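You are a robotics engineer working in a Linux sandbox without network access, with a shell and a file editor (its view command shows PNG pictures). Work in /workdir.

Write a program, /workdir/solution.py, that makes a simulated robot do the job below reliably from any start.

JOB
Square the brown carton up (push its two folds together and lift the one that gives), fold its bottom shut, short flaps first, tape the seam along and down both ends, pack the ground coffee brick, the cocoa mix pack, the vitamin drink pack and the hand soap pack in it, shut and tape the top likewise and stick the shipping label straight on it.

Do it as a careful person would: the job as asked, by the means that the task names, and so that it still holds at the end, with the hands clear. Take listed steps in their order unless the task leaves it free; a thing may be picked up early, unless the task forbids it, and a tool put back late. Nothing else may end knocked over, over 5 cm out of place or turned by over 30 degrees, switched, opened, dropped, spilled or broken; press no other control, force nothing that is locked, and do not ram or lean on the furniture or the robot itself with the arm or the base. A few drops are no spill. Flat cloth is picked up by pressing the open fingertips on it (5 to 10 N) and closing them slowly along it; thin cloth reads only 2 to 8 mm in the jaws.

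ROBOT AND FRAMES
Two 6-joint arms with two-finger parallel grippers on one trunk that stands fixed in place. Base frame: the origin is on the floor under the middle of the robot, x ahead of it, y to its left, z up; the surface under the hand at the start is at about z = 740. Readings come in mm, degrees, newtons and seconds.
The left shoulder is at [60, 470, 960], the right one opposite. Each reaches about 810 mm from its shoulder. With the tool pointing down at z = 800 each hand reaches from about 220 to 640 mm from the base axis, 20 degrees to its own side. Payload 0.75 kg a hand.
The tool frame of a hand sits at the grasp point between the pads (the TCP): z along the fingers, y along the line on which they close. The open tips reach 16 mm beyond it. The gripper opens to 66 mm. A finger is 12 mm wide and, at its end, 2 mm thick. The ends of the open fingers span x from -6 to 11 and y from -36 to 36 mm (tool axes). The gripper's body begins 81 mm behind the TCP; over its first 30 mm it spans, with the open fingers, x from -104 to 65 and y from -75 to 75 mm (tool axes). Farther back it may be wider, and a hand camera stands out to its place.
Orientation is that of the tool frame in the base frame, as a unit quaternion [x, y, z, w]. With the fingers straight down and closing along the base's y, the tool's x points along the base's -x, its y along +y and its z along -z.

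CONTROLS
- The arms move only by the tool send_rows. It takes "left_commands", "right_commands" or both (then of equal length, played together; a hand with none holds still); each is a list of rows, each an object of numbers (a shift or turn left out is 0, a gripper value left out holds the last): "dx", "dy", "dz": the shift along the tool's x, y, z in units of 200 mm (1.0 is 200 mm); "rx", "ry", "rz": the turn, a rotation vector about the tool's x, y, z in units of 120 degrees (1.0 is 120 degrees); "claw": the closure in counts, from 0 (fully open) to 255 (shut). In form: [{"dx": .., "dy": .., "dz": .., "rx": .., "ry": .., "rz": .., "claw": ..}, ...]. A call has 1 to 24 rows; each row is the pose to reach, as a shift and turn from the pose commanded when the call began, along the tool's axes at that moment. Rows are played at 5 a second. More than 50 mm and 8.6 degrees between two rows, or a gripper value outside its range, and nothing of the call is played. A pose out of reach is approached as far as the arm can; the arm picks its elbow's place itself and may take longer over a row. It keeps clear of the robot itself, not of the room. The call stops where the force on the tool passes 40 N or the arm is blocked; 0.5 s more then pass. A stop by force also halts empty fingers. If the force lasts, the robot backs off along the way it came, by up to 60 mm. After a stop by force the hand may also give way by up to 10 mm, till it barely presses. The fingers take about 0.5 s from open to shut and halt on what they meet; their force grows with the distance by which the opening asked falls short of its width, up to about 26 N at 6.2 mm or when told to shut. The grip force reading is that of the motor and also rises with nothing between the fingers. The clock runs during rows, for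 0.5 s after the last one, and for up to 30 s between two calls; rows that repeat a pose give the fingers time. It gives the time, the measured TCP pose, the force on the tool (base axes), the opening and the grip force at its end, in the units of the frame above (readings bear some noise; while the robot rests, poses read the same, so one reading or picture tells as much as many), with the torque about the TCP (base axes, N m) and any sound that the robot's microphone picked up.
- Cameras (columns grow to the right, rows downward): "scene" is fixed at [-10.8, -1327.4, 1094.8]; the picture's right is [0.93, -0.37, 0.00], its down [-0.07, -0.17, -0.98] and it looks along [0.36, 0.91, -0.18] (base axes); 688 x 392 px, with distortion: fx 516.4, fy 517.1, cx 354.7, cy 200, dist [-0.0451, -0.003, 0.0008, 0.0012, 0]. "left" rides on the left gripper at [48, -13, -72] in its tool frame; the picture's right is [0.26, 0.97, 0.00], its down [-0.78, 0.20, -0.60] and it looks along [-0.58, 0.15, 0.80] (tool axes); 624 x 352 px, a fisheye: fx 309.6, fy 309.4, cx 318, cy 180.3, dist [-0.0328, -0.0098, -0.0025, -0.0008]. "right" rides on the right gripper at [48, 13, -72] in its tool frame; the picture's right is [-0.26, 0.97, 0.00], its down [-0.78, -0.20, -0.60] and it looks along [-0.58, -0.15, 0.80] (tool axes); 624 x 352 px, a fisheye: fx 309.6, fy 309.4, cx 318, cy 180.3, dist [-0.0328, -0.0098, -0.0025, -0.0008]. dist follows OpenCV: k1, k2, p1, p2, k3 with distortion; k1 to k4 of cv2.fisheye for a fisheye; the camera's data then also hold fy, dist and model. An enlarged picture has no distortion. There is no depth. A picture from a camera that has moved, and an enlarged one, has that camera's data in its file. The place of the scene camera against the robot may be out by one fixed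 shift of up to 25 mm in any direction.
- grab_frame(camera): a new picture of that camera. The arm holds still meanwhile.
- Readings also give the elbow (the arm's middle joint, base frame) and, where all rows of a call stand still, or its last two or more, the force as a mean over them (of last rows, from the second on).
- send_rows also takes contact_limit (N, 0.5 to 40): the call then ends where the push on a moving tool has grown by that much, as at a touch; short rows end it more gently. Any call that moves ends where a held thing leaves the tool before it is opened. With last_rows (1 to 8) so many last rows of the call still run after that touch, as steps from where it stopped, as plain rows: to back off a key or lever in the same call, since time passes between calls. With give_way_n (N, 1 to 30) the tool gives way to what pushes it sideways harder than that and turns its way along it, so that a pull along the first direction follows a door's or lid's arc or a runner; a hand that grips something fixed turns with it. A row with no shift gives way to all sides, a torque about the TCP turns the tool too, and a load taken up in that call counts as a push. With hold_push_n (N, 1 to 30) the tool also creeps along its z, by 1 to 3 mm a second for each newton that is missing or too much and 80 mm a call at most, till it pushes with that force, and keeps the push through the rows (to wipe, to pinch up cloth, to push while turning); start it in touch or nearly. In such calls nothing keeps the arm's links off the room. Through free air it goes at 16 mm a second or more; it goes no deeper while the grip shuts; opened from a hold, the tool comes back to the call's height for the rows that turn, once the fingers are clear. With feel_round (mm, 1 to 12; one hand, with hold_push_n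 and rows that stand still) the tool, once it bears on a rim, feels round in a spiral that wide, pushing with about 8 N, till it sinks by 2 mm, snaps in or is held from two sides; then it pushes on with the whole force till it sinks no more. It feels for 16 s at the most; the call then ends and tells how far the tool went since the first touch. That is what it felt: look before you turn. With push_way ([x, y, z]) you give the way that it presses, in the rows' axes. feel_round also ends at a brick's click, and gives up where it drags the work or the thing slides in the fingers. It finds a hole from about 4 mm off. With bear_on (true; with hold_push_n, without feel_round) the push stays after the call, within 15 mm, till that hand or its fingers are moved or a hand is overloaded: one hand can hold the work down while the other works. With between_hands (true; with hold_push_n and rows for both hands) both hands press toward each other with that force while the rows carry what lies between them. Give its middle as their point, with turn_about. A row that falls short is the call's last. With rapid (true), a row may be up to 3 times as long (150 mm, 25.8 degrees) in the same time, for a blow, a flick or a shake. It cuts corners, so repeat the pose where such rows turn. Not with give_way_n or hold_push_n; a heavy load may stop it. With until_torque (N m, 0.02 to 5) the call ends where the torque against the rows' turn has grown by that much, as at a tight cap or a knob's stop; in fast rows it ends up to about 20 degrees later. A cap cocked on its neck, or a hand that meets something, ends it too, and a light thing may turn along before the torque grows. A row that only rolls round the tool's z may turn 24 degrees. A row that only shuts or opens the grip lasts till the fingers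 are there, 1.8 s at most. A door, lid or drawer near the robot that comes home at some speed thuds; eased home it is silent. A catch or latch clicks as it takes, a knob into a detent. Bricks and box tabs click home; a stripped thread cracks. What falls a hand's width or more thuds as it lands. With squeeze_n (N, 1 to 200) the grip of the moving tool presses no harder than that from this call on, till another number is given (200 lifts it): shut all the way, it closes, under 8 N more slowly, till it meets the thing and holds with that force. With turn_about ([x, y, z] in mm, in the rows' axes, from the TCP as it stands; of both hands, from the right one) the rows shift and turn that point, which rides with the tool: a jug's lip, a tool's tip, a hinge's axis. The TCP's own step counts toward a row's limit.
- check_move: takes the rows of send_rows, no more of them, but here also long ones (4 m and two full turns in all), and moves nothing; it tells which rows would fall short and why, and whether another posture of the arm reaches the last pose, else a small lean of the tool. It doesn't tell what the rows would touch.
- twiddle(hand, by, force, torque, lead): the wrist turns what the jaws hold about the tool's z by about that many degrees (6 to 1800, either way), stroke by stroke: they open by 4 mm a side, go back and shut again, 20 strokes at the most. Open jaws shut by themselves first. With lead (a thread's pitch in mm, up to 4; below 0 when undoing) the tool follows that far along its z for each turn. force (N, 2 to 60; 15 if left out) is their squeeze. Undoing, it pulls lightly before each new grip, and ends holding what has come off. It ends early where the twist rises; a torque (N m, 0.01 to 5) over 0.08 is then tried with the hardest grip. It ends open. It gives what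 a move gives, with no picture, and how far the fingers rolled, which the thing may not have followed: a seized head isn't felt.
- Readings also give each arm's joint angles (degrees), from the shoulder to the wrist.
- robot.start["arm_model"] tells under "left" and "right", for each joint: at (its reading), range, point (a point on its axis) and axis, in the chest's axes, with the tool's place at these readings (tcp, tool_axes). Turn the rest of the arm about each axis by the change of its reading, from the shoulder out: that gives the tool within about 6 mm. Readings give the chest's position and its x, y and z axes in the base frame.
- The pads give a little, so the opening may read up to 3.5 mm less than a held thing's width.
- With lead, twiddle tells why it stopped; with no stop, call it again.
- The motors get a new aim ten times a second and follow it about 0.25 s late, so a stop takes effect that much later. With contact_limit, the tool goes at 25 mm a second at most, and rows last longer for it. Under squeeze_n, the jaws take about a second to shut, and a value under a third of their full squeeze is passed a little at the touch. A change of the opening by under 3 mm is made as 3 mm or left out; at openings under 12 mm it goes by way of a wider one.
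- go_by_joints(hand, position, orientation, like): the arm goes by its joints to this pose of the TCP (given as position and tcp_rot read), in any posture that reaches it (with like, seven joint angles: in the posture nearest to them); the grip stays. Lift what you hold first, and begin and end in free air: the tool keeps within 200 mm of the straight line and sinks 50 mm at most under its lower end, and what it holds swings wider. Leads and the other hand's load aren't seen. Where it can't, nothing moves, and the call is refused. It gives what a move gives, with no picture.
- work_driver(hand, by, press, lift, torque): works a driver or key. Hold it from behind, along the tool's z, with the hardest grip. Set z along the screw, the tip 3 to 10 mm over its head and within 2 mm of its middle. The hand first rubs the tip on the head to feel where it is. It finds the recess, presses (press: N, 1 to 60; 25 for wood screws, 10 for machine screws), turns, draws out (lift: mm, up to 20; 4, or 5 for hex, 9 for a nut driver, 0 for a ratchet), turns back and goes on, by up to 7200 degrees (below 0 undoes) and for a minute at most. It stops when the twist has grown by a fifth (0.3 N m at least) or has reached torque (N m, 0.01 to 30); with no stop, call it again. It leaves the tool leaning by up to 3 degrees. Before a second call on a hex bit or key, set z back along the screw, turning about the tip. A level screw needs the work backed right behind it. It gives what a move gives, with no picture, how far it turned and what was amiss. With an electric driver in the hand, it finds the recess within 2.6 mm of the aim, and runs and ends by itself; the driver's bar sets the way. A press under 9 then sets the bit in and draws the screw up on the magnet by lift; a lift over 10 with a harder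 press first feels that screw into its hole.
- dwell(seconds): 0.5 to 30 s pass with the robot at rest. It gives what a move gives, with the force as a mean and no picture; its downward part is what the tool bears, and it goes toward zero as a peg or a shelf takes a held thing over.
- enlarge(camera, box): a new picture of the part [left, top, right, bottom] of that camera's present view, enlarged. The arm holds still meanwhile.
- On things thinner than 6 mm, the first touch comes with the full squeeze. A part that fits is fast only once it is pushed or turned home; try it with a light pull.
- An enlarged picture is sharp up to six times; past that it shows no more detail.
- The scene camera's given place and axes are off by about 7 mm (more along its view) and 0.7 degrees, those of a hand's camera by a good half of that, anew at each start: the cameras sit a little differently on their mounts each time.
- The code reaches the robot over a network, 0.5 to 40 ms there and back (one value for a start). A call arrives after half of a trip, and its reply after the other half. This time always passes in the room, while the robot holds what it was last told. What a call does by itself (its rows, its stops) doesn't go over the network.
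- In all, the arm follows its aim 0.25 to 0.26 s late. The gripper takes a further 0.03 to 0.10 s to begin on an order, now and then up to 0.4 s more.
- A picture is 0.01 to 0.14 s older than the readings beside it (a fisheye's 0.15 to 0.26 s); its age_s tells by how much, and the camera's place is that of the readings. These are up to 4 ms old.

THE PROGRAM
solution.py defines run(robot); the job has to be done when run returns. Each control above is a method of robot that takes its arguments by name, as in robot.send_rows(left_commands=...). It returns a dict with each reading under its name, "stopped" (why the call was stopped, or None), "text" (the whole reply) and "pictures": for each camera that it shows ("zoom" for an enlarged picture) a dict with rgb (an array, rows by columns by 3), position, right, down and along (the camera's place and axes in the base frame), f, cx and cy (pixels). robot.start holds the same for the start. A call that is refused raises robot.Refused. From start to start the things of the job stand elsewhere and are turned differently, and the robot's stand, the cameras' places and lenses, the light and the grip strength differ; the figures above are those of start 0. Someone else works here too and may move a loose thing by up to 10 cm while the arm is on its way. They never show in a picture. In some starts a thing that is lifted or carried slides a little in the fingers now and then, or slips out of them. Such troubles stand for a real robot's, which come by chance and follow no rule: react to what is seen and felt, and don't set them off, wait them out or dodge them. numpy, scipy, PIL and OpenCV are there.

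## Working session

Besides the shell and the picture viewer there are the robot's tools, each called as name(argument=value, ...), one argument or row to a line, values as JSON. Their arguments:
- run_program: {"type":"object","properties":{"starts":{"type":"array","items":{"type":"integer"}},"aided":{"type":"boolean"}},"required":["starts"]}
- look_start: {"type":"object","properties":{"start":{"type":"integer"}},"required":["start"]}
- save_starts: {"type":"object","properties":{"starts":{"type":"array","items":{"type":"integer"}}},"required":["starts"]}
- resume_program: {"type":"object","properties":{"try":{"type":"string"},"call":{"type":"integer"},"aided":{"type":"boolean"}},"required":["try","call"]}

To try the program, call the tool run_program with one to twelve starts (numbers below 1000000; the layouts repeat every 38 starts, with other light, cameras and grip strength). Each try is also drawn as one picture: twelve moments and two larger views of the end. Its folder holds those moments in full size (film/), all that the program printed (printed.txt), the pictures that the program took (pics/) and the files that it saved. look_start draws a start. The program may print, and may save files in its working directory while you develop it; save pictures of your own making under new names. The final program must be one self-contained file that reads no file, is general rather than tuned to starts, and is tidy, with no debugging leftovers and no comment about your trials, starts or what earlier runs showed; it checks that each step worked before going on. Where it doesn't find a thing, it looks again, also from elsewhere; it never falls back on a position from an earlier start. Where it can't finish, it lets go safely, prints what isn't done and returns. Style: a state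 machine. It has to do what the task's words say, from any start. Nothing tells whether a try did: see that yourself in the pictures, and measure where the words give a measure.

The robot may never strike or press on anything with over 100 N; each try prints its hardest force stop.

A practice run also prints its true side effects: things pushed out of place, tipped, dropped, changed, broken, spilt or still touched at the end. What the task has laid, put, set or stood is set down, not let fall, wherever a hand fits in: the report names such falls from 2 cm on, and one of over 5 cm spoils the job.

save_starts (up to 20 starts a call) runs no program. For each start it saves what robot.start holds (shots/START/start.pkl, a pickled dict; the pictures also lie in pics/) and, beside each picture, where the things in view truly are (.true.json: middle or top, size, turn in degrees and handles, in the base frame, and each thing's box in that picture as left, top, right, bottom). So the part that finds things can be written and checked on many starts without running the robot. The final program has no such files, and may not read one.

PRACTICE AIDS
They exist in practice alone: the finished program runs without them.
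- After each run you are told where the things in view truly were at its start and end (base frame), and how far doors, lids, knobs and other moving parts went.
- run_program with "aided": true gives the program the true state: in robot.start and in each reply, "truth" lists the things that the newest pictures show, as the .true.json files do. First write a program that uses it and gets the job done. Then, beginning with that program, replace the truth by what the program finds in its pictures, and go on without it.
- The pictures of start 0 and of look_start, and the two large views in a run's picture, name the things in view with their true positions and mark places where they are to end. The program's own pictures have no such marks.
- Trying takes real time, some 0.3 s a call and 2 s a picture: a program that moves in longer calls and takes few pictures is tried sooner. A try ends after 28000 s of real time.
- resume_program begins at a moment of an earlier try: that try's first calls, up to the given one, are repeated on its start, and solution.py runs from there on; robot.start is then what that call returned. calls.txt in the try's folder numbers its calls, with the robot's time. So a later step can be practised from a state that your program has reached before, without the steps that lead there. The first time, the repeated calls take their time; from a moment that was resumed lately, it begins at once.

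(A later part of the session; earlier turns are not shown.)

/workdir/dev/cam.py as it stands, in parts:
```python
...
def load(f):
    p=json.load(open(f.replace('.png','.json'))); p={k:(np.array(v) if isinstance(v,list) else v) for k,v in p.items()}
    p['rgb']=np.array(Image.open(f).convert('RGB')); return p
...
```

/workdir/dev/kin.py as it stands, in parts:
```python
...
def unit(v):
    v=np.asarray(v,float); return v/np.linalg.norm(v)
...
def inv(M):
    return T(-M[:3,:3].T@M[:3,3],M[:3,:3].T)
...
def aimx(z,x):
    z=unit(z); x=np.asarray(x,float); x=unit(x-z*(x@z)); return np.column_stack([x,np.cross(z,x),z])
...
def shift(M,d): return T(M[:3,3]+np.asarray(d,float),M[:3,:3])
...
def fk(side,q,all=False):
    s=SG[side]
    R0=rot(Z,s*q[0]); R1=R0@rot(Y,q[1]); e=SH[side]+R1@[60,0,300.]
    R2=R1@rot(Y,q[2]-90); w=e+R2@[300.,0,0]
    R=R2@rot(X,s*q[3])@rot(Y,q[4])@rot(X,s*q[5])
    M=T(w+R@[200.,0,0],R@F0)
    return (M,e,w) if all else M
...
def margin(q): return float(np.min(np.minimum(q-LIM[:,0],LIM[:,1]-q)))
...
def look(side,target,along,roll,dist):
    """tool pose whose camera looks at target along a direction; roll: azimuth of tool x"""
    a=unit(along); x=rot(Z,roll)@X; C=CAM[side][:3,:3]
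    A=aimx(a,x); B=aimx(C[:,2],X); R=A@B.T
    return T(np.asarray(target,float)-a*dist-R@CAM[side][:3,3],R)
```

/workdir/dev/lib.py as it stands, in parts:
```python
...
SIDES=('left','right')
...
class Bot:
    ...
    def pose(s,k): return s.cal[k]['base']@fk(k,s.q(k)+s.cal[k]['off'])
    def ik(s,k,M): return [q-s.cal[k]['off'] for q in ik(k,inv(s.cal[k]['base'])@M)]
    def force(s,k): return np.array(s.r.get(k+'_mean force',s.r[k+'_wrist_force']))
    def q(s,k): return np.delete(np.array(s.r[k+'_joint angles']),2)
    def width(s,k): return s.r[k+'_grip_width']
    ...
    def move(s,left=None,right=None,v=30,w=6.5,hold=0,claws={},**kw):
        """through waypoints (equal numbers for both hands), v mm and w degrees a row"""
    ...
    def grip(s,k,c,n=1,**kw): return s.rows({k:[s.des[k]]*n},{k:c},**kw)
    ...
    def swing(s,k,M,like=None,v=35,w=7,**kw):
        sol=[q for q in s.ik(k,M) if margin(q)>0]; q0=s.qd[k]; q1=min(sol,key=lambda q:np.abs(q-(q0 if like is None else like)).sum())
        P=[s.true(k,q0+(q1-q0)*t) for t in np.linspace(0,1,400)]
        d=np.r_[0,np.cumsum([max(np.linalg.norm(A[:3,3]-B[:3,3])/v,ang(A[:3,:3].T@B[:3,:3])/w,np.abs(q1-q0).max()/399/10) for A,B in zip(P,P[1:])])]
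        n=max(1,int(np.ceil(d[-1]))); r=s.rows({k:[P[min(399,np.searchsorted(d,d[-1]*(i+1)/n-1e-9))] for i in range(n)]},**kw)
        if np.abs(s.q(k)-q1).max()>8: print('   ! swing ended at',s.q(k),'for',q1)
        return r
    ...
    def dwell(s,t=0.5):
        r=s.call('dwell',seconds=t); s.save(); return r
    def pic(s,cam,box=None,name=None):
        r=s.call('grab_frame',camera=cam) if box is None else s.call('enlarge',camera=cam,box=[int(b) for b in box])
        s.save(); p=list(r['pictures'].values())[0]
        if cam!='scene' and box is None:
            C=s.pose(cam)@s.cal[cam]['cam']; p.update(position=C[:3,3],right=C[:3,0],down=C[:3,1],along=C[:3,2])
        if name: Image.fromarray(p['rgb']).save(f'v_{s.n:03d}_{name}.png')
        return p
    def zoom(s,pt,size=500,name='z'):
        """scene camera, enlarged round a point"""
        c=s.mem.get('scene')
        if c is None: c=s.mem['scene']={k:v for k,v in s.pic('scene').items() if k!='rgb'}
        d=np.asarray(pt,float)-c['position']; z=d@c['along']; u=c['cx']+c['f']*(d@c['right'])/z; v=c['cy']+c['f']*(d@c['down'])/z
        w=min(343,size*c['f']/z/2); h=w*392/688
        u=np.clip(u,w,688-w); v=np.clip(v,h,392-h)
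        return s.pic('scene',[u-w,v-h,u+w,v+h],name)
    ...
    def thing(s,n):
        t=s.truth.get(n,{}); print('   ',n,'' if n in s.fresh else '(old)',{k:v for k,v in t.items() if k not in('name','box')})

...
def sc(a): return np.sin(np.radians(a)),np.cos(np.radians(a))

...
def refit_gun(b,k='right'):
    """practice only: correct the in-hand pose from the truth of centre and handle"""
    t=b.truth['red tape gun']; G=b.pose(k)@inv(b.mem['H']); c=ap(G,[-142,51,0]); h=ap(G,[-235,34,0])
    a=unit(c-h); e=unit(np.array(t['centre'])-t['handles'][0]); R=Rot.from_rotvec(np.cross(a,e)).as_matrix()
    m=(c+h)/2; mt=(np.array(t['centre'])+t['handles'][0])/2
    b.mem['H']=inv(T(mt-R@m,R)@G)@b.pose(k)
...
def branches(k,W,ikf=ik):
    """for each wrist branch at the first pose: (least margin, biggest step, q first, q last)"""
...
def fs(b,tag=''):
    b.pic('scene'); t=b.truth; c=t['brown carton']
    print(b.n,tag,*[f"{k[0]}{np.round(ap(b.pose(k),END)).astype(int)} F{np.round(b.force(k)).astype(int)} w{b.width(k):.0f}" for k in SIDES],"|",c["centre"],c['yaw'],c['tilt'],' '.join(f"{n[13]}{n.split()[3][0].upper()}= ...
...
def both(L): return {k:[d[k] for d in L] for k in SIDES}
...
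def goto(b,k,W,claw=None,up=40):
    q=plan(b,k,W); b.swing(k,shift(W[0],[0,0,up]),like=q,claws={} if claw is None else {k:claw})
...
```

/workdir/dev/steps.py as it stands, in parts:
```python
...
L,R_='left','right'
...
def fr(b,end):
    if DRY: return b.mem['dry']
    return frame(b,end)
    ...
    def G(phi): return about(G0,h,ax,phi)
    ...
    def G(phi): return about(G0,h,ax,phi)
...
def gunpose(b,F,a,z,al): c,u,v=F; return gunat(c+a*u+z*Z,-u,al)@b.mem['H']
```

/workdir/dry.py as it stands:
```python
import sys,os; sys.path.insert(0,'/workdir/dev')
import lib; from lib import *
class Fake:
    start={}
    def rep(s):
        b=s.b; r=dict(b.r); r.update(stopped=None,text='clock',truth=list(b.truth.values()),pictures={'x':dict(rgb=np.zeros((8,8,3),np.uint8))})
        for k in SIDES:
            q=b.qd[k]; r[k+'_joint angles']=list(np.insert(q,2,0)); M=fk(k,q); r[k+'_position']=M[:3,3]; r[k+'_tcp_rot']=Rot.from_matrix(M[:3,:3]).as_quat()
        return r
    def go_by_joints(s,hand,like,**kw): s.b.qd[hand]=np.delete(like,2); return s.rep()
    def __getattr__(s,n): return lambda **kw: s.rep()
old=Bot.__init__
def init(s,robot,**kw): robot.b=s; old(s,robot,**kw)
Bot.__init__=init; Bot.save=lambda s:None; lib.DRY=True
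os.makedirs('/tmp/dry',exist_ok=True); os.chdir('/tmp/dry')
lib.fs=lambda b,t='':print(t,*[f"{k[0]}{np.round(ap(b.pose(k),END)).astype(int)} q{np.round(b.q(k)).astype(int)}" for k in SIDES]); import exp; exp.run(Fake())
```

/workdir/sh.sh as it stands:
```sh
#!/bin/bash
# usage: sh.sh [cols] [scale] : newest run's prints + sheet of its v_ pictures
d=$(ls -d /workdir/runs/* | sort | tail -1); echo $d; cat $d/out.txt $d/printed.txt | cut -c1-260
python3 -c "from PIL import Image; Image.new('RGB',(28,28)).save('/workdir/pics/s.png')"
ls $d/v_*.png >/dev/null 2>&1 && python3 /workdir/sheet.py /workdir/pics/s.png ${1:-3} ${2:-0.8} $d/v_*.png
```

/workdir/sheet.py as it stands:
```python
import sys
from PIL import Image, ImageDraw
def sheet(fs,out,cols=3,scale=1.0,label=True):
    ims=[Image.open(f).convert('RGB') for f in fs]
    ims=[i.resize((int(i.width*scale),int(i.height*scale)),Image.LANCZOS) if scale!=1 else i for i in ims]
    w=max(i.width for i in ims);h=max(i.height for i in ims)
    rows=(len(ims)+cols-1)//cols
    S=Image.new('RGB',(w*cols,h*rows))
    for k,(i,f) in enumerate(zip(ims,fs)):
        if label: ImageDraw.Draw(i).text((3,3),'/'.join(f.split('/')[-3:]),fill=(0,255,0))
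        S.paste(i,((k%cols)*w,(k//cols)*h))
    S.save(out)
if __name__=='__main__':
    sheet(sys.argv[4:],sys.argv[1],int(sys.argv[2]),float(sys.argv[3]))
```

View /workdir/pics/s.png

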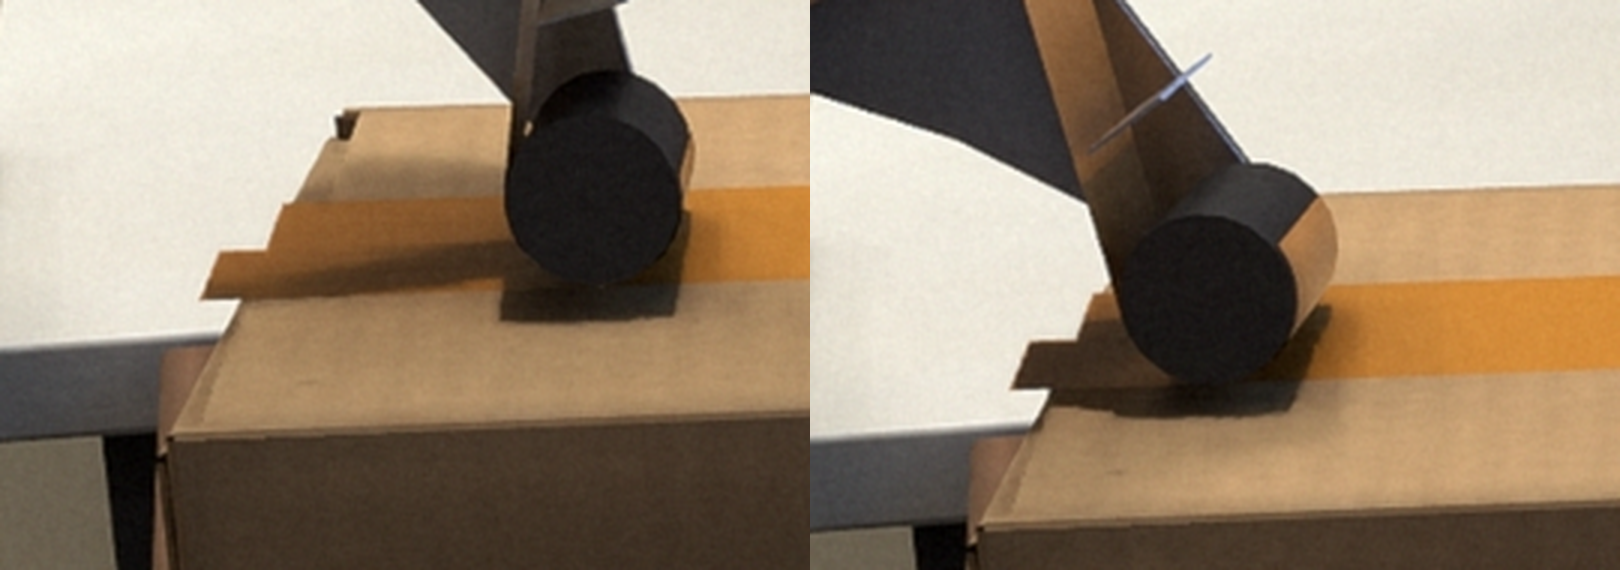

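```bash
cd /workdir
cat > dev/exp.py <<'E'
from steps import *
def run(robot):
    b=Bot(robot,cal=18,resume=('049_start18',184)); b.verb=260; k='right'; l='left'
    F=b.mem['F']; c,u,v=F; refit_gun(b); ro=inv(b.mem['H'])[:3,3]; A=np.array([u,v,Z])
    def now(): return A@(ap(b.pose(k),ro)-c)
    def go(a,z,al,f,free,**kw):
        b.push[k]=[(f[0]*u+f[1]*Z,ro)]; b.move(right=gunpose(b,F,a,z,al),**kw); e=np.array([a,0,z])-now()
        b.mem['biasright']=b.mem['biasright']+0.7*(e*free)@A
        b.pic('scene'); t=b.truth['red tape gun']; G=b.pose(k)@inv(b.mem['H'])
        print(b.n,(a,z,al),now(),'F',b.force(k),'w',b.width(k),'err',t['centre']-ap(G,[-142,51,0]),'bias',b.mem['biasright'],np.round(b.q(k)).astype(int))
    go(-116,13,36,(0,-5),[1,1,0],v=4)
    go(-130,8,35,(0,-2),[1,1,0],v=4)
    go(-130,-6,34,(0,0),[1,1,1],v=4)
    go(-125,-8,34,(5,0),[0,1,1],v=3)
    for z in (-20,-35,-50,-65): go(-125,z,34,(5,0),[0,1,1],v=4)
    b.zoom(c-110*u,300)
    for al in (42,50,58): go(-125,-65,al,(4,0),[0,1,1],v=4,w=2)
    b.zoom(c-110*u,300)
    for a in (-135,-150,-170): go(a,-60,50,(0,0),[1,1,1],v=5,w=2)
    b.move(right=shift(b.des[k],100*Z-60*v),v=15)
    b.push[l]=[]; b.move(left=[shift(b.des[l],35*Z),shift(b.des[l],70*Z+130*v)],v=15); fs(b,'left off')
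    b.dwell(3); fs(b); b.zoom(c,450)
    M=look(l,c-114*u-40*Z,unit(0.75*u-0.7*Z-0.35*v),0,210); 
    for r in (0,60,120,180,240,300):
        M=look(l,c-114*u-40*Z,unit(0.45*u-0.8*Z-0.45*v),r,230); s=[q for q in b.ik(l,M) if margin(q)>5]
        if s: b.swing(l,M); b.dwell(); b.pic(l,name='l'); break
E
python3 dry.py 2>&1 | tail -20
```

```text
186 (-116, 13, 36) [-118.    -0.2   24. ] F [ 1.6 -0.2  2.5] w 21.8 err [13.9 -0.9 -6.7] bias [-0.6  0.  11. ] [ 89 -19 134 -97  33  54]
188 (-130, 8, 35) [-130.6   -0.1   19. ] F [ 1.6 -0.2  2.5] w 21.8 err [28.6 -2.9 -0.2] bias [-0.2  0.  11. ] [ 93 -17 135 -98  37  56]
190 (-130, -6, 34) [-130.2   -0.     5. ] F [ 1.6 -0.2  2.5] w 21.8 err [30.3 -3.1 15.3] bias [-0.1 -0.   3.3] [  94  -15  137 -104   39   62]
192 (-125, -8, 34) [-125.1   -0.    -4.7] F [ 1.6 -0.2  2.5] w 21.8 err [25.2 -2.5 25. ] bias [-0.1  0.   1. ] [  93  -14  138 -108   39   66]
194 (-125, -20, 34) [-125.1   -0.   -19. ] F [ 1.6 -0.2  2.5] w 21.8 err [25.2 -2.5 39.3] bias [-0.1  0.   0.3] [  93  -12  140 -112   41   71]
196 (-125, -35, 34) [-125.1   -0.   -34.7] F [ 1.6 -0.2  2.5] w 21.8 err [25.2 -2.5 55. ] bias [-0.1  0.   0.1] [  93  -10  141 -116   42   77]
198 (-125, -50, 34) [-125.1   -0.   -49.9] F [ 1.6 -0.2  2.5] w 21.8 err [25.2 -2.5 70.2] bias [-0.1  0.   0. ] [  93   -7  142 -120   44   82]
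200 (-125, -65, 34) [-125.1   -0.   -65. ] F [ 1.6 -0.2  2.5] w 21.8 err [25.2 -2.5 85.3] bias [-0.1  0.   0. ] [  93   -5  143 -124   47   87]
203 (-125, -65, 42) [-125.1   -0.   -65. ] F [ 1.6 -0.2  2.5] w 21.8 err [ 7.5 -0.4 74.1] bias [-0.1  0.   0. ] [  86  -10  142 -125   35   89]
205 (-125, -65, 50) [-125.1   -0.   -65. ] F [ 1.6 -0.2  2.5] w 21.8 err [-11.5   1.9  65.4] bias [-0.1  0.   0. ] [  78  -14  140 -130   23   96]
207 (-125, -65, 58) [-125.1   -0.   -65. ] F [ 1.6 -0.2  2.5] w 21.8 err [-31.6   4.4  59.6] bias [-0.1  0.   0. ] [  70  -15  137 -154   11  123]
210 (-135, -60, 50) [-135.1   -0.   -60. ] F [ 1.6 -0.2  2.5] w 21.8 err [-1.6  0.7 60.4] bias [-0.  0.  0.] [  81  -14  139 -123   23   90]
212 (-150, -60, 50) [-150.   -0.  -60.] F [ 1.6 -0.2  2.5] w 21.8 err [13.3 -1.1 60.4] bias [-0.  0.  0.] [  84  -14  139 -116   26   85]
214 (-170, -60, 50) [-170.   -0.  -60.] F [ 1.6 -0.2  2.5] w 21.8 err [33.1 -3.5 60.4] bias [-0.  0.  0.] [  89  -14  139 -110   30   81]
left off l[426  68 990] q[ 34  22  79  42  63 105] r[ 126 -115 1112] q[ 92 -35 134 -58  34  25]
 l[426  68 990] q[ 34  22  79  42  63 105] r[ 126 -115 1112] q[ 92 -35 134 -58  34  25]
```

resume_program(
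  try="049_start18",
  call=184,
  aided=true,
)

```text
start 18: the program ran to its end; ended at 287 s after 39 calls; force stops 0; side effects: wj gun is still touched; picture: runs/050_start18/film.png
truly, at the start (base frame, mm): brown carton middle [420.0, -135.0, 742.0], turned -90.0 degrees; ground coffee brick middle [335.0, 60.0, 760.0], turned 0.0 degrees; brown carton inside top [375.0, -135.0, 818.0], turned -90.0 degrees; cocoa mix pack middle [321.0, 220.0, 758.0], turned 137.0 degrees; vitamin drink pack middle [428.0, 107.0, 755.0], turned -84.0 degrees; hand soap pack middle [451.0, 198.0, 755.0], turned 174.0 degrees; shipping label middle [545.0, 100.0, 815.0], turned -90.0 degrees; brown carton front bottom flap middle [331.0, -135.0, 742.0], turned to 0.0 degrees (shut 90.0, open 0.0); brown carton left bottom flap middle [335.0, -100.0, 748.0], turned to 0.0 degrees (shut 90.0, open 0.0); label feeder middle [571.0, 100.0, 777.0], turned -90.0 degrees; brown carton left wall middle [420.0, -100.0, 748.0], turned to 2.0 degrees (shut 90.0, open 0.0); brown carton back bottom flap middle [331.0, -285.0, 751.0], turned to 0.0 degrees (shut 90.0, open 0.0); brown carton back wall middle [420.0, -285.0, 751.0], turned to 178.0 degrees (shut 90.0, open 0.0); brown carton right bottom flap middle [335.0, -320.0, 744.0], turned to -0.0 degrees (shut 90.0, open 0.0); brown carton left top flap middle [505.0, -100.0, 748.0], turned to 0.0 degrees (shut 90.0, open 0.0); brown carton front top flap middle [509.0, -135.0, 742.0], turned to 0.0 degrees (shut 90.0, open 0.0)
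truly, at the end (base frame, mm): brown carton middle [396.0, -35.0, 866.0], turned 173.0 degrees; ground coffee brick middle [335.0, 60.0, 760.0], turned 0.0 degrees; brown carton inside top [387.0, -111.0, 911.0], turned 173.0 degrees; cocoa mix pack middle [321.0, 220.0, 758.0], turned 137.0 degrees; vitamin drink pack middle [419.0, 130.0, 755.0], turned -85.0 degrees; hand soap pack middle [451.0, 198.0, 755.0], turned 174.0 degrees; shipping label middle [545.0, 100.0, 815.0], turned -90.0 degrees; red tape gun middle [156.0, -140.0, 1103.0], turned -8.0 degrees; brown carton right bottom flap middle [310.0, -103.0, 913.0], turned to 90.0 degrees (shut 90.0, open 0.0); brown carton right wall middle [272.0, -97.0, 866.0], turned to 87.5 degrees (shut 90.0, open 0.0); brown carton front bottom flap middle [391.0, -72.0, 917.0], turned to 90.3 degrees (shut 90.0, open 0.0); brown carton back bottom flap middle [376.0, -148.0, 917.0], turned to 90.0 degrees (shut 90.0, open 0.0); brown carton right top flap middle [272.0, -97.0, 782.0], turned to -0.0 degrees (shut 90.0, open 0.0); brown carton back wall middle [371.0, -186.0, 866.0], turned to 92.5 degrees (shut 90.0, open 0.0); brown carton left bottom flap middle [457.0, -118.0, 913.0], turned to 90.0 degrees (shut 90.0, open 0.0); brown carton front top flap middle [396.0, -34.0, 778.0], turned to -0.9 degrees (shut 90.0, open 0.0)
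truly, parts that move: brown carton front bottom flap turns from 90 (shut) to 0 (open) degrees: 0 at the start, 0 to 90.3 on the way, 90.3 at the end; brown carton left bottom flap turns from 90 (shut) to 0 (open) degrees: 0 at the start, 0 to 90 on the way, 90 at the end; brown carton left wall turns from 90 (shut) to 0 (open) degrees: 2 at the start, 2 to 87.5 on the way, 87.5 at the end; brown carton back bottom flap turns from 90 (shut) to 0 (open) degrees: 0 at the start, 0 to 90.3 on the way, 90 at the end; brown carton back wall turns from 90 (shut) to 0 (open) degrees: 178 at the start, 92.5 to 178 on the way, 92.5 at the end; brown carton right bottom flap turns from 90 (shut) to 0 (open) degrees: -0 at the start, -0 to 90 on the way, 90 at the end; brown carton left top flap turns from 90 (shut) to 0 (open) degrees: 0 at the start, 0 to 0 on the way, 0 at the end; brown carton front top flap turns from 90 (shut) to 0 (open) degrees: 0 at the start, -2.9 to 0 on the way, -0.9 at the end
```

```bash
cd /workdir; ./sh.sh 2 1
```

```text
/workdir/runs/050_start18
186 (-116, 13, 36) [-127.5   -6.4   -0.5] F [ 0.3  1.6 -2. ] w 21.8 err [ 0.3  0.1 -0.5] bias [ 6.5  3.4 11. ] [ 89 -18 135 -96  33  57]
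188 (-130, 8, 35) [-126.8   -0.5    3.4] F [ 1.1  0.4 -1.7] w 21.8 err [ 0.9  0.2 -0.1] bias [ 4.4  4.  11. ] [ 91 -16 135 -99  36  58]
190 (-130, -6, 34) [-127.5    1.3   -5.5] F [ 0.8  0.4 -2. ] w 21.8 err [ 1.4 -0.3 -0.5] bias [ 2.5  3.4 10.6] [  92  -14  137 -105   38   63]
   ! 191 ['heard: rip']
192 (-125, -8, 34) [-119.8    0.4   -4.8] F [-5.8  1.4 -1.6] w 22.6 err [ 0.3 -0.7 -2.4] bias [2.5 3.1 8.4] [  92  -14  137 -107   38   64]
   ! 193 ['heard: rip']
194 (-125, -20, 34) [-117.8   -1.4  -17.9] F [-3.4  1.8 -1.1] w 22.6 err [-0.5 -1.1 -3.1] bias [2.6 4.1 6.9] [  92  -12  138 -110   40   68]
   ! 195 ['heard: rip']
196 (-125, -35, 34) [-117.9    0.6  -34.5] F [-3.3  1.3 -2. ] w 22.6 err [-0.  -1.2 -2.2] bias [2.6 3.7 6.6] [  92   -9  140 -116   42   75]
198 (-125, -50, 34) [-118.2   -0.5  -48.9] F [-3.5  1.4 -0.8] w 22.6 err [ 0.  -1.2 -3.1] bias [2.6 4.  5.8] [  92   -7  141 -120   43   80]
200 (-125, -65, 34) [-118.1    0.3  -63.8] F [-3.9  2.  -1.3] w 22.6 err [ 0.3 -0.7 -2.8] bias [2.6 3.8 5. ] [  92   -4  142 -123   46   85]
203 (-125, -65, 42) [-116.9    1.6  -64.3] F [-3.4  0.9 -7.2] w 22.6 err [-0.4 -0.2 -2.7] bias [2.4 2.7 4.5] [  85   -9  141 -126   34   88]
205 (-125, -65, 50) [-121.4    4.3  -61.3] F [-7.8  1.1 -3.6] w 22.6 err [-1.5 -0.9 -2.4] bias [ 2.1 -0.3  1.9] [  78  -13  139 -130   21   95]
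207 (-125, -65, 58) [-127.7    5.   -58.6] F [-10.8   2.1  -1. ] w 22.9 err [-3.9 -1.5 -2.5] bias [ 1.7 -3.8 -2.5] [  70  -16  136 -156   11  124]
210 (-135, -60, 50) [-134.8   -8.5  -73.4] F [ 0.9  0.1 -2.1] w 22.6 err [-1.2 -0.6 -2.9] bias [2.2 2.2 6.8] [  80  -14  141 -125   23   93]
212 (-150, -60, 50) [-148.1    0.2  -60.7] F [ 1.2 -3.5 -4.9] w 22.6 err [-1.   0.2 -2.3] bias [0.9 2.2 7.3] [  84  -14  138 -114   25   83]
214 (-170, -60, 50) [-170.3   -0.6  -62.5] F [ 0.6 -4.2 -4.1] w 22.6 err [-1.3 -0.2 -2.6] bias [1.1 2.6 9. ] [  89  -13  138 -107   29   79]
   ! 215 ['heard: snap']
217 left off l[428  67 982] F[ 4 -4  0] w0 r[ 126 -112 1117] F[ 0  1 -6] w23 | [396.0, -35.0, 866.0] 173.0 90 bB=90 bT=2? fB=90 fT=-1 lB=90 lT=-0? lW=88 rB=90 rT=-0?
219  l[426  68 982] F[ 5 -3  0] w0 r[ 126 -112 1117] F[ 0  1 -6] w23 | [396.0, -35.0, 866.0] 173.0 90 bB=90 bT=2? fB=90 fT=-1 lB=90 lT=-0? lW=88 rB=90 rT=-0?
```

View /workdir/pics/s.png

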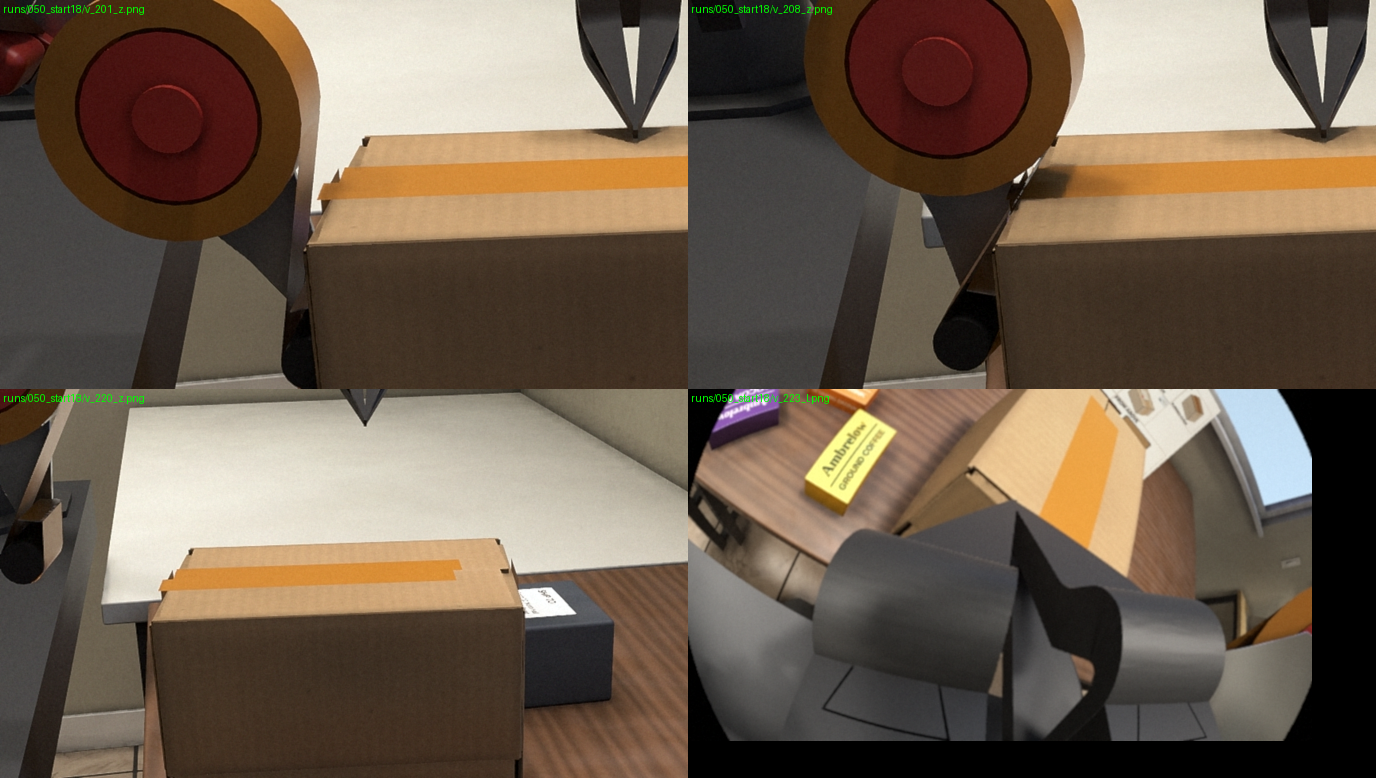

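```bash
cd /workdir
cat >> dev/steps.py <<'E'
def put_gun(b):
    k=R_; G=b.mem['G0']; H=b.mem['H']; W=[shift(G@H,200*Z),shift(G@H,30*Z),shift(G@H,-2*Z)]
    b.push[k]=[]; b.mem['biasright']=np.array([0,0,6.]); goto(b,k,W,None,60); b.move(right=W[1],v=20); b.move(right=W[2],v=6)
    b.mem['biasright']=0*Z; b.move(right=W[2]); b.grip(k,90,3); b.move(right=[G@H@T([0,0,-50]),shift(G@H,200*Z)],v=20)
def clamps(C,sgx,pitch,gap,up=1):
    """C: frame at the clamp axis (x=u,y=v); up: housing up (1) or down"""
    out={}
    for k,sg in ((L,1),(R_,-1)):
        s,c=sc(pitch); z=-sg*c*Y-s*Z; R=aimx(z,-up*Z); t=np.array([-6. if up*pitch>0 else 11. if pitch else 0,0,16])
        if abs(pitch)<1: t=np.array([2.5,0,16])
        M=T(sg*(78.7+gap)*Y,R)@T(-np.array([2.5,0,16]))
        out[k]=C@shift(M,sg*Y*(8.5*abs(s)))
    return out
E
cat > an/t1.py <<'E'
import sys; sys.path.insert(0,'dev')
from steps import *
for (x,y,yaw) in ((383,-112,-7),(383,-60,0),(400,-105,-12)):
  for up in (1,-1):
    for sg in (1,-1):
        C=T([x,y,830],rot(Z,yaw)); Cu=shift(C,110*Z)
        W=[clamps(C,1,20 if up>0 else 35,30,up),clamps(C,1,20 if up>0 else 35,0,up),clamps(Cu,1,0,0,up)]
        W+=[clamps(Cu@T(R=rot(Y,sg*a)),1,0,0,up) for a in (60,120,180)]+[clamps(C,1,35 if up>0 else 20,0,-up)]
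        print(x,y,yaw,up,sg,*[branches(k,[w[k] for w in W])[0] for k in SIDES])
E
python3 an/t1.py
```

```text
383 -112 -7 1 1 (23, 5, array([  37,   45,   94,   99,   56, -136]), array([42, 42, 87, 78, 43, 68])) (13, 4, array([   9,   29,  133,   99,   66, -162]), array([ 19,  22, 130,  93,  48,  35]))
383 -112 -7 1 -1 (23, 5, array([ 37,  45,  94, -81, -56,  44]), array([  42,   42,   87, -102,  -43, -112])) (18, 4, array([  9,  29, 133, -81, -66,  18]), array([  19,   22,  130,  -87,  -48, -145]))
383 -112 -7 -1 1 (23, 5, array([  39,   40,   92, -101,  -45, -117]), array([ 40,  47,  90, -80, -53,  47])) (18, 4, array([  13,   20,  133,  -90,  -50, -147]), array([ 15,  30, 131, -76, -64,  19]))
383 -112 -7 -1 -1 (23, 5, array([39, 40, 92, 79, 45, 63]), array([  40,   47,   90,  100,   53, -133])) (14, 4, array([ 13,  20, 133,  90,  50,  33]), array([  15,   30,  131,  104,   64, -161]))
383 -60 0 1 1 (27, 5, array([  34,   38,  111,  109,   56, -148]), array([ 40,  34, 104,  90,  39,  55])) (21, 4, array([  17,   33,  123,   97,   65, -154]), array([ 25,  27, 119,  87,  48,  43]))
383 -60 0 1 -1 (27, 5, array([ 34,  38, 111, -71, -56,  32]), array([  40,   34,  104,  -90,  -39, -125])) (24, 4, array([ 17,  33, 123, -83, -65,  26]), array([  25,   27,  119,  -93,  -48, -137]))
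383 -60 0 -1 1 (27, 5, array([  36,   32,  108,  -89,  -41, -129]), array([ 37,  39, 106, -70, -53,  34])) (24, 4, array([  20,   25,  122,  -95,  -51, -139]), array([ 21,  34, 121, -80, -63,  27]))
383 -60 0 -1 -1 (27, 5, array([ 36,  32, 108,  91,  41,  51]), array([  37,   39,  106,  110,   53, -146])) (22, 4, array([ 20,  25, 122,  85,  51,  41]), array([  21,   34,  121,  100,   63, -153]))
400 -105 -12 1 1 (19, 5, array([  33,   49,   84,   89,   61, -129]), array([39, 47, 78, 70, 51, 71])) (12, 4, array([  12,   29,  135,  107,   64, -163]), array([ 21,  21, 131, 100,  44,  34]))
400 -105 -12 1 -1 (19, 5, array([ 33,  49,  84, -91, -61,  51]), array([  39,   47,   78, -110,  -51, -109])) (16, 4, array([ 12,  29, 135, -73, -64,  17]), array([  21,   21,  131,  -80,  -44, -146]))
400 -105 -12 -1 1 (19, 5, array([  36,   45,   82, -109,  -53, -112]), array([ 37,  51,  80, -90, -59,  54])) (16, 4, array([  16,   20,  134,  -83,  -47, -148]), array([ 17,  30, 132, -68, -62,  18]))
400 -105 -12 -1 -1 (19, 5, array([36, 45, 82, 71, 53, 68]), array([  37,   51,   80,   90,   59, -126])) (13, 4, array([ 16,  20, 134,  97,  47,  32]), array([  17,   30,  132,  112,   62, -162]))
```

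```bash
cd /workdir; cat > dev/exp.py <<'E'
from steps import *
def run(robot):
    b=Bot(robot,cal=18,resume=('050_start18',219)); b.verb=260; k='right'; l='left'
    b.mem['dry']=b.mem['F']
    b.move(right=shift(b.des[k],[60,-200,20]),v=25); put_gun(b); b.pic('scene'); b.thing('red tape gun'); print(b.mem['G0'][:3,3]); b.zoom(b.mem['G0'][:3,3],500)
    c,u,v=fr(b,'bottom'); C=T([c[0],c[1],830],np.column_stack([u,v,Z])); Cu=shift(C,110*Z)
    W=[clamps(shift(C,130*Z),1,35,70,-1),clamps(C,1,35,25,-1),clamps(C,1,35,-1,-1),clamps(shift(C,50*Z),1,35,-1,-1),clamps(Cu,1,0,-1,-1)]
    W+=[clamps(Cu@T(R=rot(Y,-a)),1,0,-1,-1) for a in (45,90,135,180)]+[clamps(shift(C,50*Z),1,20,-1,1),clamps(shift(C,-3*Z),1,20,-1,1),clamps(C,1,20,25,1),clamps(shift(C,130*Z),1,20,90,1)]
    for s in SIDES: goto(b,s,[w[s] for w in W],0,0)
    b.move(**W[1],v=20); fs(b,'beside'); b.zoom(c-80*Z,500)
    b.move(**W[2],v=6)
    b.push={l:[(-8*v,END)],k:[(8*v,END)]}; b.move(**W[2],hold=2); fs(b,'clamp')
    b.move(**W[3],v=8); fs(b,'lift'); b.move(**W[4],v=10,w=4); fs(b,'level'); b.zoom(c,500)
    b.move(**both(W[5:7]),w=6); fs(b,'90'); b.zoom(c,500); b.move(**both(W[7:9]),w=6); fs(b,'180')
    b.move(**W[9],v=10,w=4); b.move(**W[10],v=8); fs(b,'down'); b.zoom(c-80*Z,500); b.push={l:[],k:[]}
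    b.move(**W[11],v=8); b.move(**W[12],v=20); fs(b,'off'); b.zoom(c-80*Z,500)
E
python3 dry.py 2>&1 | tail -20
```

```text
   plan right (39, 16, array([-21, -10, 126,  25,  44, 136]), array([-21,  23, 137, 111,  18,  44]))
    red tape gun  {'centre': [156.0, -140.0, 1102.0], 'size': [307.0, 125.0, 58.0], 'yaw': -8.0, 'tilt': 90, 'foot_top_z': [940.0, 1263.0], 'handles': [[89.0, -131.0, 1168.0]]}
[ 587.7 -551.6  769. ]
   plan left (23, 6, array([34, 22, 93, 67, 53, 82]), array([  29,   24,  101,   88,   60, -119]))
   plan right (15, 4, array([  4,  -1, 127,  69,  65,  63]), array([  -4,    5,  132,   82,   76, -135]))
beside l[398  -1 828] q[39 40 92 81 44 64] r[ 371 -219  828] q[ 13  22 130  92  54  35]
clamp l[395 -27 828] q[41 42 87 80 43 68] r[ 374 -194  828] q[ 17  23 127  94  52  37]
lift l[395 -27 878] q[41 36 87 74 45 77] r[ 374 -194  878] q[ 17  14 127  86  52  49]
level l[394 -33 938] q[ 38  41  93 116  67  42] r[ 375 -187  938] q[ 11  24 130 111  85  24]
90 l[396 -33 940] q[ 38  41  92 115  67 -47] r[ 378 -188  940] q[ 11  24 130 111  85 -65]
180 l[394 -33 943] q[  38   41   93  115   67 -137] r[ 375 -187  942] q[  11   23  130  111   85 -155]
down l[394 -31 829] q[  39   47   90  102   53 -133] r[ 375 -189  829] q[  13   31  128  106   67 -159]
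off l[405  59 962] q[  29   24  101   88   60 -119] r[ 364 -280  962] q[  -4    5  132   82   76 -135]
```

resume_program(
  try="050_start18",
  call=219,
  aided=true,
)

```text
start 18: the program ran to its end; ended at 336 s after 36 calls; force stops 2, the hardest at 47 N; side effects: none; picture: runs/051_start18/film.png
truly, at the start (base frame, mm): brown carton middle [420.0, -135.0, 742.0], turned -90.0 degrees; ground coffee brick middle [335.0, 60.0, 760.0], turned 0.0 degrees; brown carton inside top [375.0, -135.0, 818.0], turned -90.0 degrees; cocoa mix pack middle [321.0, 220.0, 758.0], turned 137.0 degrees; vitamin drink pack middle [428.0, 107.0, 755.0], turned -84.0 degrees; hand soap pack middle [451.0, 198.0, 755.0], turned 174.0 degrees; shipping label middle [545.0, 100.0, 815.0], turned -90.0 degrees; brown carton front bottom flap middle [331.0, -135.0, 742.0], turned to 0.0 degrees (shut 90.0, open 0.0); brown carton left bottom flap middle [335.0, -100.0, 748.0], turned to 0.0 degrees (shut 90.0, open 0.0); label feeder middle [571.0, 100.0, 777.0], turned -90.0 degrees; brown carton left wall middle [420.0, -100.0, 748.0], turned to 2.0 degrees (shut 90.0, open 0.0); brown carton back bottom flap middle [331.0, -285.0, 751.0], turned to 0.0 degrees (shut 90.0, open 0.0); brown carton back wall middle [420.0, -285.0, 751.0], turned to 178.0 degrees (shut 90.0, open 0.0); brown carton right bottom flap middle [335.0, -320.0, 744.0], turned to -0.0 degrees (shut 90.0, open 0.0); brown carton left top flap middle [505.0, -100.0, 748.0], turned to 0.0 degrees (shut 90.0, open 0.0); brown carton front top flap middle [509.0, -135.0, 742.0], turned to 0.0 degrees (shut 90.0, open 0.0)
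truly, at the end (base frame, mm): brown carton middle [400.0, -36.0, 792.0], turned -7.0 degrees; ground coffee brick middle [335.0, 60.0, 760.0], turned 0.0 degrees; cocoa mix pack middle [321.0, 220.0, 758.0], turned 137.0 degrees; shipping label middle [545.0, 100.0, 815.0], turned -90.0 degrees; brown carton front top flap middle [400.0, -36.0, 881.0], turned to 1.5 degrees (shut 90.0, open 0.0); brown carton back top flap middle [388.0, -188.0, 882.0], turned to 1.1 degrees (shut 90.0, open 0.0); brown carton back wall middle [388.0, -189.0, 793.0], turned to 92.5 degrees (shut 90.0, open 0.0); brown carton left top flap middle [283.0, -99.0, 878.0], turned to -0.0 degrees (shut 90.0, open 0.0); brown carton right top flap middle [504.0, -125.0, 878.0], turned to 0.8 degrees (shut 90.0, open 0.0); label feeder middle [571.0, 100.0, 777.0], turned -90.0 degrees; brown carton front bottom flap middle [395.0, -74.0, 742.0], turned to 90.2 degrees (shut 90.0, open 0.0); brown carton left wall middle [283.0, -99.0, 793.0], turned to 87.5 degrees (shut 90.0, open 0.0); brown carton back bottom flap middle [392.0, -151.0, 742.0], turned to 89.8 degrees (shut 90.0, open 0.0); brown carton right wall middle [505.0, -126.0, 793.0], turned to 87.5 degrees (shut 90.0, open 0.0); brown carton left bottom flap middle [321.0, -102.0, 746.0], turned to 89.9 degrees (shut 90.0, open 0.0); brown carton right bottom flap middle [467.0, -123.0, 746.0], turned to 89.9 degrees (shut 90.0, open 0.0)
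truly, parts that move: brown carton front bottom flap turns from 90 (shut) to 0 (open) degrees: 0 at the start, 0 to 90.3 on the way, 90.2 at the end; brown carton left bottom flap turns from 90 (shut) to 0 (open) degrees: 0 at the start, 0 to 90 on the way, 89.9 at the end; brown carton left wall turns from 90 (shut) to 0 (open) degrees: 2 at the start, 2 to 87.5 on the way, 87.5 at the end; brown carton back bottom flap turns from 90 (shut) to 0 (open) degrees: 0 at the start, 0 to 90.1 on the way, 89.8 at the end; brown carton back wall turns from 90 (shut) to 0 (open) degrees: 178 at the start, 92.5 to 178 on the way, 92.5 at the end; brown carton right bottom flap turns from 90 (shut) to 0 (open) degrees: -0 at the start, -0 to 90 on the way, 89.9 at the end; brown carton left top flap turns from 90 (shut) to 0 (open) degrees: 0 at the start, 0 to 0 on the way, -0 at the end; brown carton front top flap turns from 90 (shut) to 0 (open) degrees: 0 at the start, -0.9 to 1.8 on the way, 1.5 at the end
```

```bash
cd /workdir; ./sh.sh 3 0.7
```

```text
/workdir/runs/051_start18
   plan right (39, 16, array([-21, -10, 126,  25,  44, 136]), array([-21,  23, 137, 111,  18,  44]))
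   ! 223 ['stopped in row 12 (right hand): the held thing left the tool; the commanded pose is now the measured one']
   ! 224 ['stopped in row 8 (right hand): the force on the tool passed its limit at 42 N (the readings are from after the stop); the commanded pose is now the measured one']
   ! 225 ['stopped in row 2 (right hand): the force on the tool passed its limit at 47 N (the readings are from after the stop); the commanded pose is now the measured one']
   ! 226 []
   ! 227 []
    red tape gun  {'centre': [439.0, -518.0, 769.0], 'size': [307.0, 125.0, 58.0], 'yaw': 6.0, 'tilt': 0, 'foot_top_z': [740.0, 798.0], 'handles': [[348.0, -545.0, 769.0]]}
[ 587.7 -551.6  769. ]
   plan left (24, 6, array([34, 22, 94, 67, 53, 82]), array([  29,   24,  101,   88,   60, -119]))
   ! 230 []
   plan right (15, 4, array([  4,  -1, 127,  69,  65,  63]), array([  -4,    5,  132,   82,   76, -135]))
   ! 231 []
   ! 232 []
233 beside l[396  -2 817] F[-4  3  2] w66 r[ 369 -222  824] F[-3 -2  1] w66 | [396.0, -35.0, 866.0] 173.0 90 bB=90 bT=1 fB=90 fT=-1? lB=90 lT=-0? lW=88 rB=90 rT=-0
   ! 235 []
   ! 236 []
237 clamp l[391 -28 815] F[-3 12  2] w66 r[ 373 -194  822] F[-4 -9  1] w66 | [396.0, -35.0, 866.0] 173.0 90 bB=90 bT=1 fB=90 fT=-1? lB=90 lT=-0? lW=88 rB=90 rT=-0
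   ! 238 []
239 lift l[391 -28 861] F[ 0  9 -3] w66 r[ 371 -194  874] F[ -2 -10  -2] w66 | [396.0, -35.0, 866.0] 173.0 89 bB=90 bT=1 fB=90 fT=-1? lB=90 lT=-0? lW=88 rB=90 rT=-0
   ! 240 []
241 level l[394 -33 923] F[-2 10  2] w66 r[ 373 -188  930] F[ 0 -8  2] w66 | [396.0, -35.0, 893.0] 173.0 89 bB=90 bT=1 fB=90 fT=-1? lB=90 lT=-0 lW=88 rB=90 rT=-0?
   ! 243 []
244 90 l[401 -33 928] F[ 0 13  2] w66 r[ 374 -189  929] F[ -1 -12  -7] w66 | [428.0, -40.0, 930.0] -158.0 88 bB=90 bT=1 fB=90 fT=-1 lB=90 lT=-0? lW=88 rB=90 rT=-0?
   ! 246 []
247 180 l[390 -34 926] F[ 3 10 -2] w66 r[ 375 -191  932] F[  3 -11  -3] w66 | [390.0, -33.0, 955.0] -8.0 86 bB=90 bT=1 fB=90 fT=-1 lB=90 lT=-0? lW=88 rB=90 rT=-0?
   ! 248 []
   ! 249 []
250 down l[391 -32 819] F[-3 11  3] w66 r[ 374 -190  826] F[-4 -8  2] w66 | [400.0, -36.0, 792.0] -7.0 90 bB=90 bT=1 fB=90 fT=2 lB=90 lT=-0 lW=88 rB=90 rT=1?
   ! 252 []
   ! 253 []
254 off l[403  57 945] F[ 3 -2 -1] w66 r[ 359 -279  959] F[ 0  1 -3] w66 | [400.0, -36.0, 792.0] -7.0 90 bB=90 bT=1 fB=90 fT=2 lB=90? lT=-0 lW=88 rB=90? rT=1
```

View /workdir/pics/s.png

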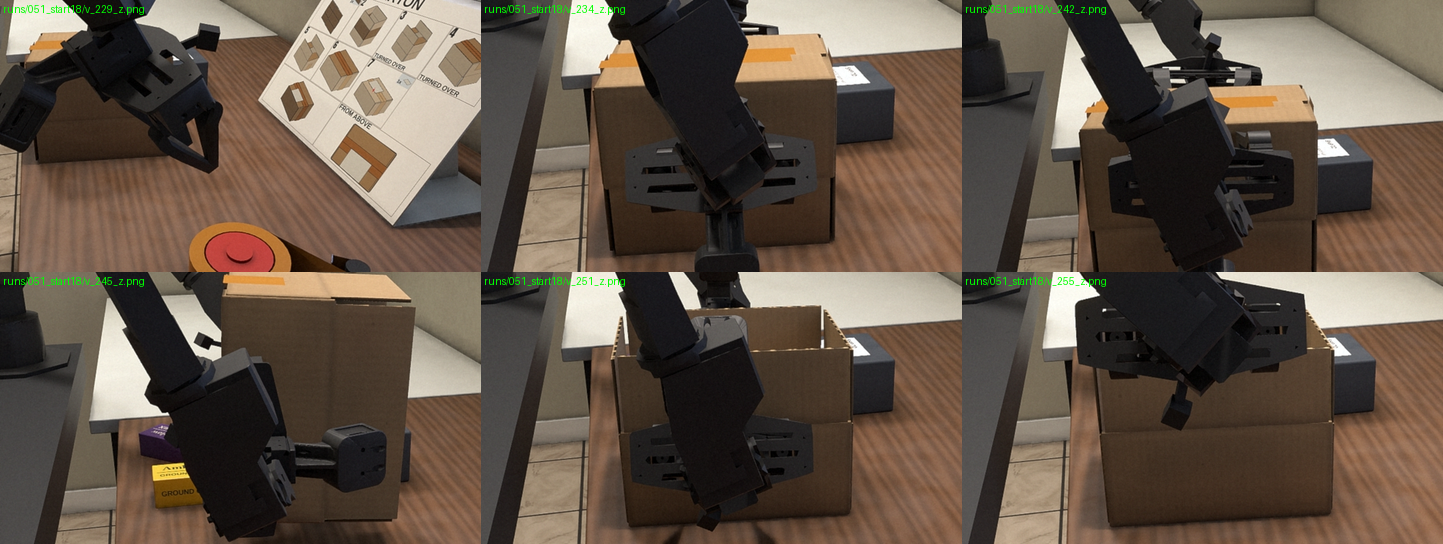

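```bash
cd /workdir; sed -n 218,229p runs/051_start18/calls.txt | cut -c1-200; ls runs/051_start18/film; python3 - <<'E'
import pickle,sys; sys.path.insert(0,'dev')
from lib import *
h=pickle.load(open('runs/051_start18/hist.pkl','rb')); cal=pickle.load(open('dev/cal18.pkl','rb'))['right']
for n in range(219,229):
    if n not in h: continue
    r=h[n]['r']; q=np.delete(np.array(r['right_joint angles']),2); P=cal['base']@fk('right',q+cal['off']); G=P@inv(h[n]['mem']['H'])
    print(n,r['clock'],q,'tcp',P[:3,3],'roller',G[:3,3],'n',G[:3,2]*10,r['right_grip_width'],r['right_wrist_force'])
print(h[219]['mem']['H'],h[219]['mem']['G0'])
E
python3 sheet.py pics/s.png 2 0.9 runs/051_start18/film/0[0-3]*.png
```

```text
218 281.3 s dwell
219 281.3 s grab_frame
220 284.2 s send_rows
221 289.7 s send_rows
222 293.3 s send_rows
223 297.1 s send_rows
224 299.2 s send_rows
225 300.3 s send_rows
226 301.5 s send_rows
227 304.3 s send_rows
228 304.4 s grab_frame
229 304.5 s enlarge
00_249s.png
01_263s.png
02_281s.png
03_297s.png
04_304s.png
05_311s.png
06_316s.png
07_319s.png
08_324s.png
09_328s.png
10_336s.png
11_336s.png
219 281.3 [ 91.8 -34.7 132.5 -56.   34.6  23. ] tcp [ 119.9 -125.6 1123.3] roller [ 207.  -147.5  961.8] n [-1.3 -9.9  0. ] 22.6 [0.3, 1.6, -6.3]
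220 284.2 [ -28.3  -61.1  139.3   71.5   99.2 -122.7] tcp [ 180.8 -328.6 1141.5] roller [ 266.4 -351.2  979.2] n [-1.3 -9.9  0.1] 22.2 [-1.7, 1.2, -7.5]
221 289.7 [-23.9 -32.6 125.2  41.6  74.2  32.4] tcp [ 321.3 -456.3 1080.4] roller [ 303.7 -272.8 1067. ] n [-6.7  0.4  7.4] 21.8 [-3.5, -0.1, -6.0]
222 293.3 [-21.8 -12.8 116.6  21.   57.1 140.3] tcp [ 403.7 -550.9 1017.5] roller [ 588.4 -550.  1023.8] n [ 0.2 -0.1 10. ] 21.8 [-4.4, 0.8, -5.8]
223 297.1 [-20.6  14.3 136.5  83.8  17.7  72.8] tcp [ 410.4 -546.5  800.9] roller [ 594.6 -547.5  816. ] n [-0.3 -0.1 10. ] 0.0 [-1.3, 0.7, 3.5]
224 299.2 [-21.   15.4 136.7 100.9  17.6  54.5] tcp [ 417.8 -552.   800. ] roller [ 601.  -552.   824.5] n [-0.8  0.2 10. ] 0.0 [2.1, -0.2, 4.5]
225 300.3 [-21.2  16.1 136.4 107.   18.4  48. ] tcp [ 422.9 -553.5  800. ] roller [ 605.4 -552.8  828.9] n [-1.   0.2  9.9] 0.0 [-0.3, -0.8, 3.7]
226 301.5 [-21.4  16.  136.4 108.1  18.5  47. ] tcp [ 423.7 -555.2  801.3] roller [ 606.  -555.4  831.4] n [-1.1  0.2  9.9] 42.9 [-4.0, 0.9, 5.5]
227 304.3 [-21.4 -10.3 126.4  24.4  43.9 135.3] tcp [ 400.3 -549.6  958.6] roller [ 584.9 -550.1  968.8] n [-0.   0.1 10. ] 42.9 [0.4, -0.1, -3.1]
228 304.3 [-21.4 -10.3 126.4  24.4  43.9 135.3] tcp [ 400.3 -549.6  958.6] roller [ 584.9 -550.1  968.8] n [-0.   0.1 10. ] 42.9 [0.4, -0.1, -3.1]
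[[   0.9   -0.     0.5 -181.5]
 [   0.    -1.    -0.    33.4]
 [   0.5    0.    -0.9  -10. ]
 [   0.     0.     0.     1. ]] [[   1.    -0.2    0.   587.7]
 [   0.2    1.     0.  -551.6]
 [   0.     0.     1.   769. ]
 [   0.     0.     0.     1. ]]
```

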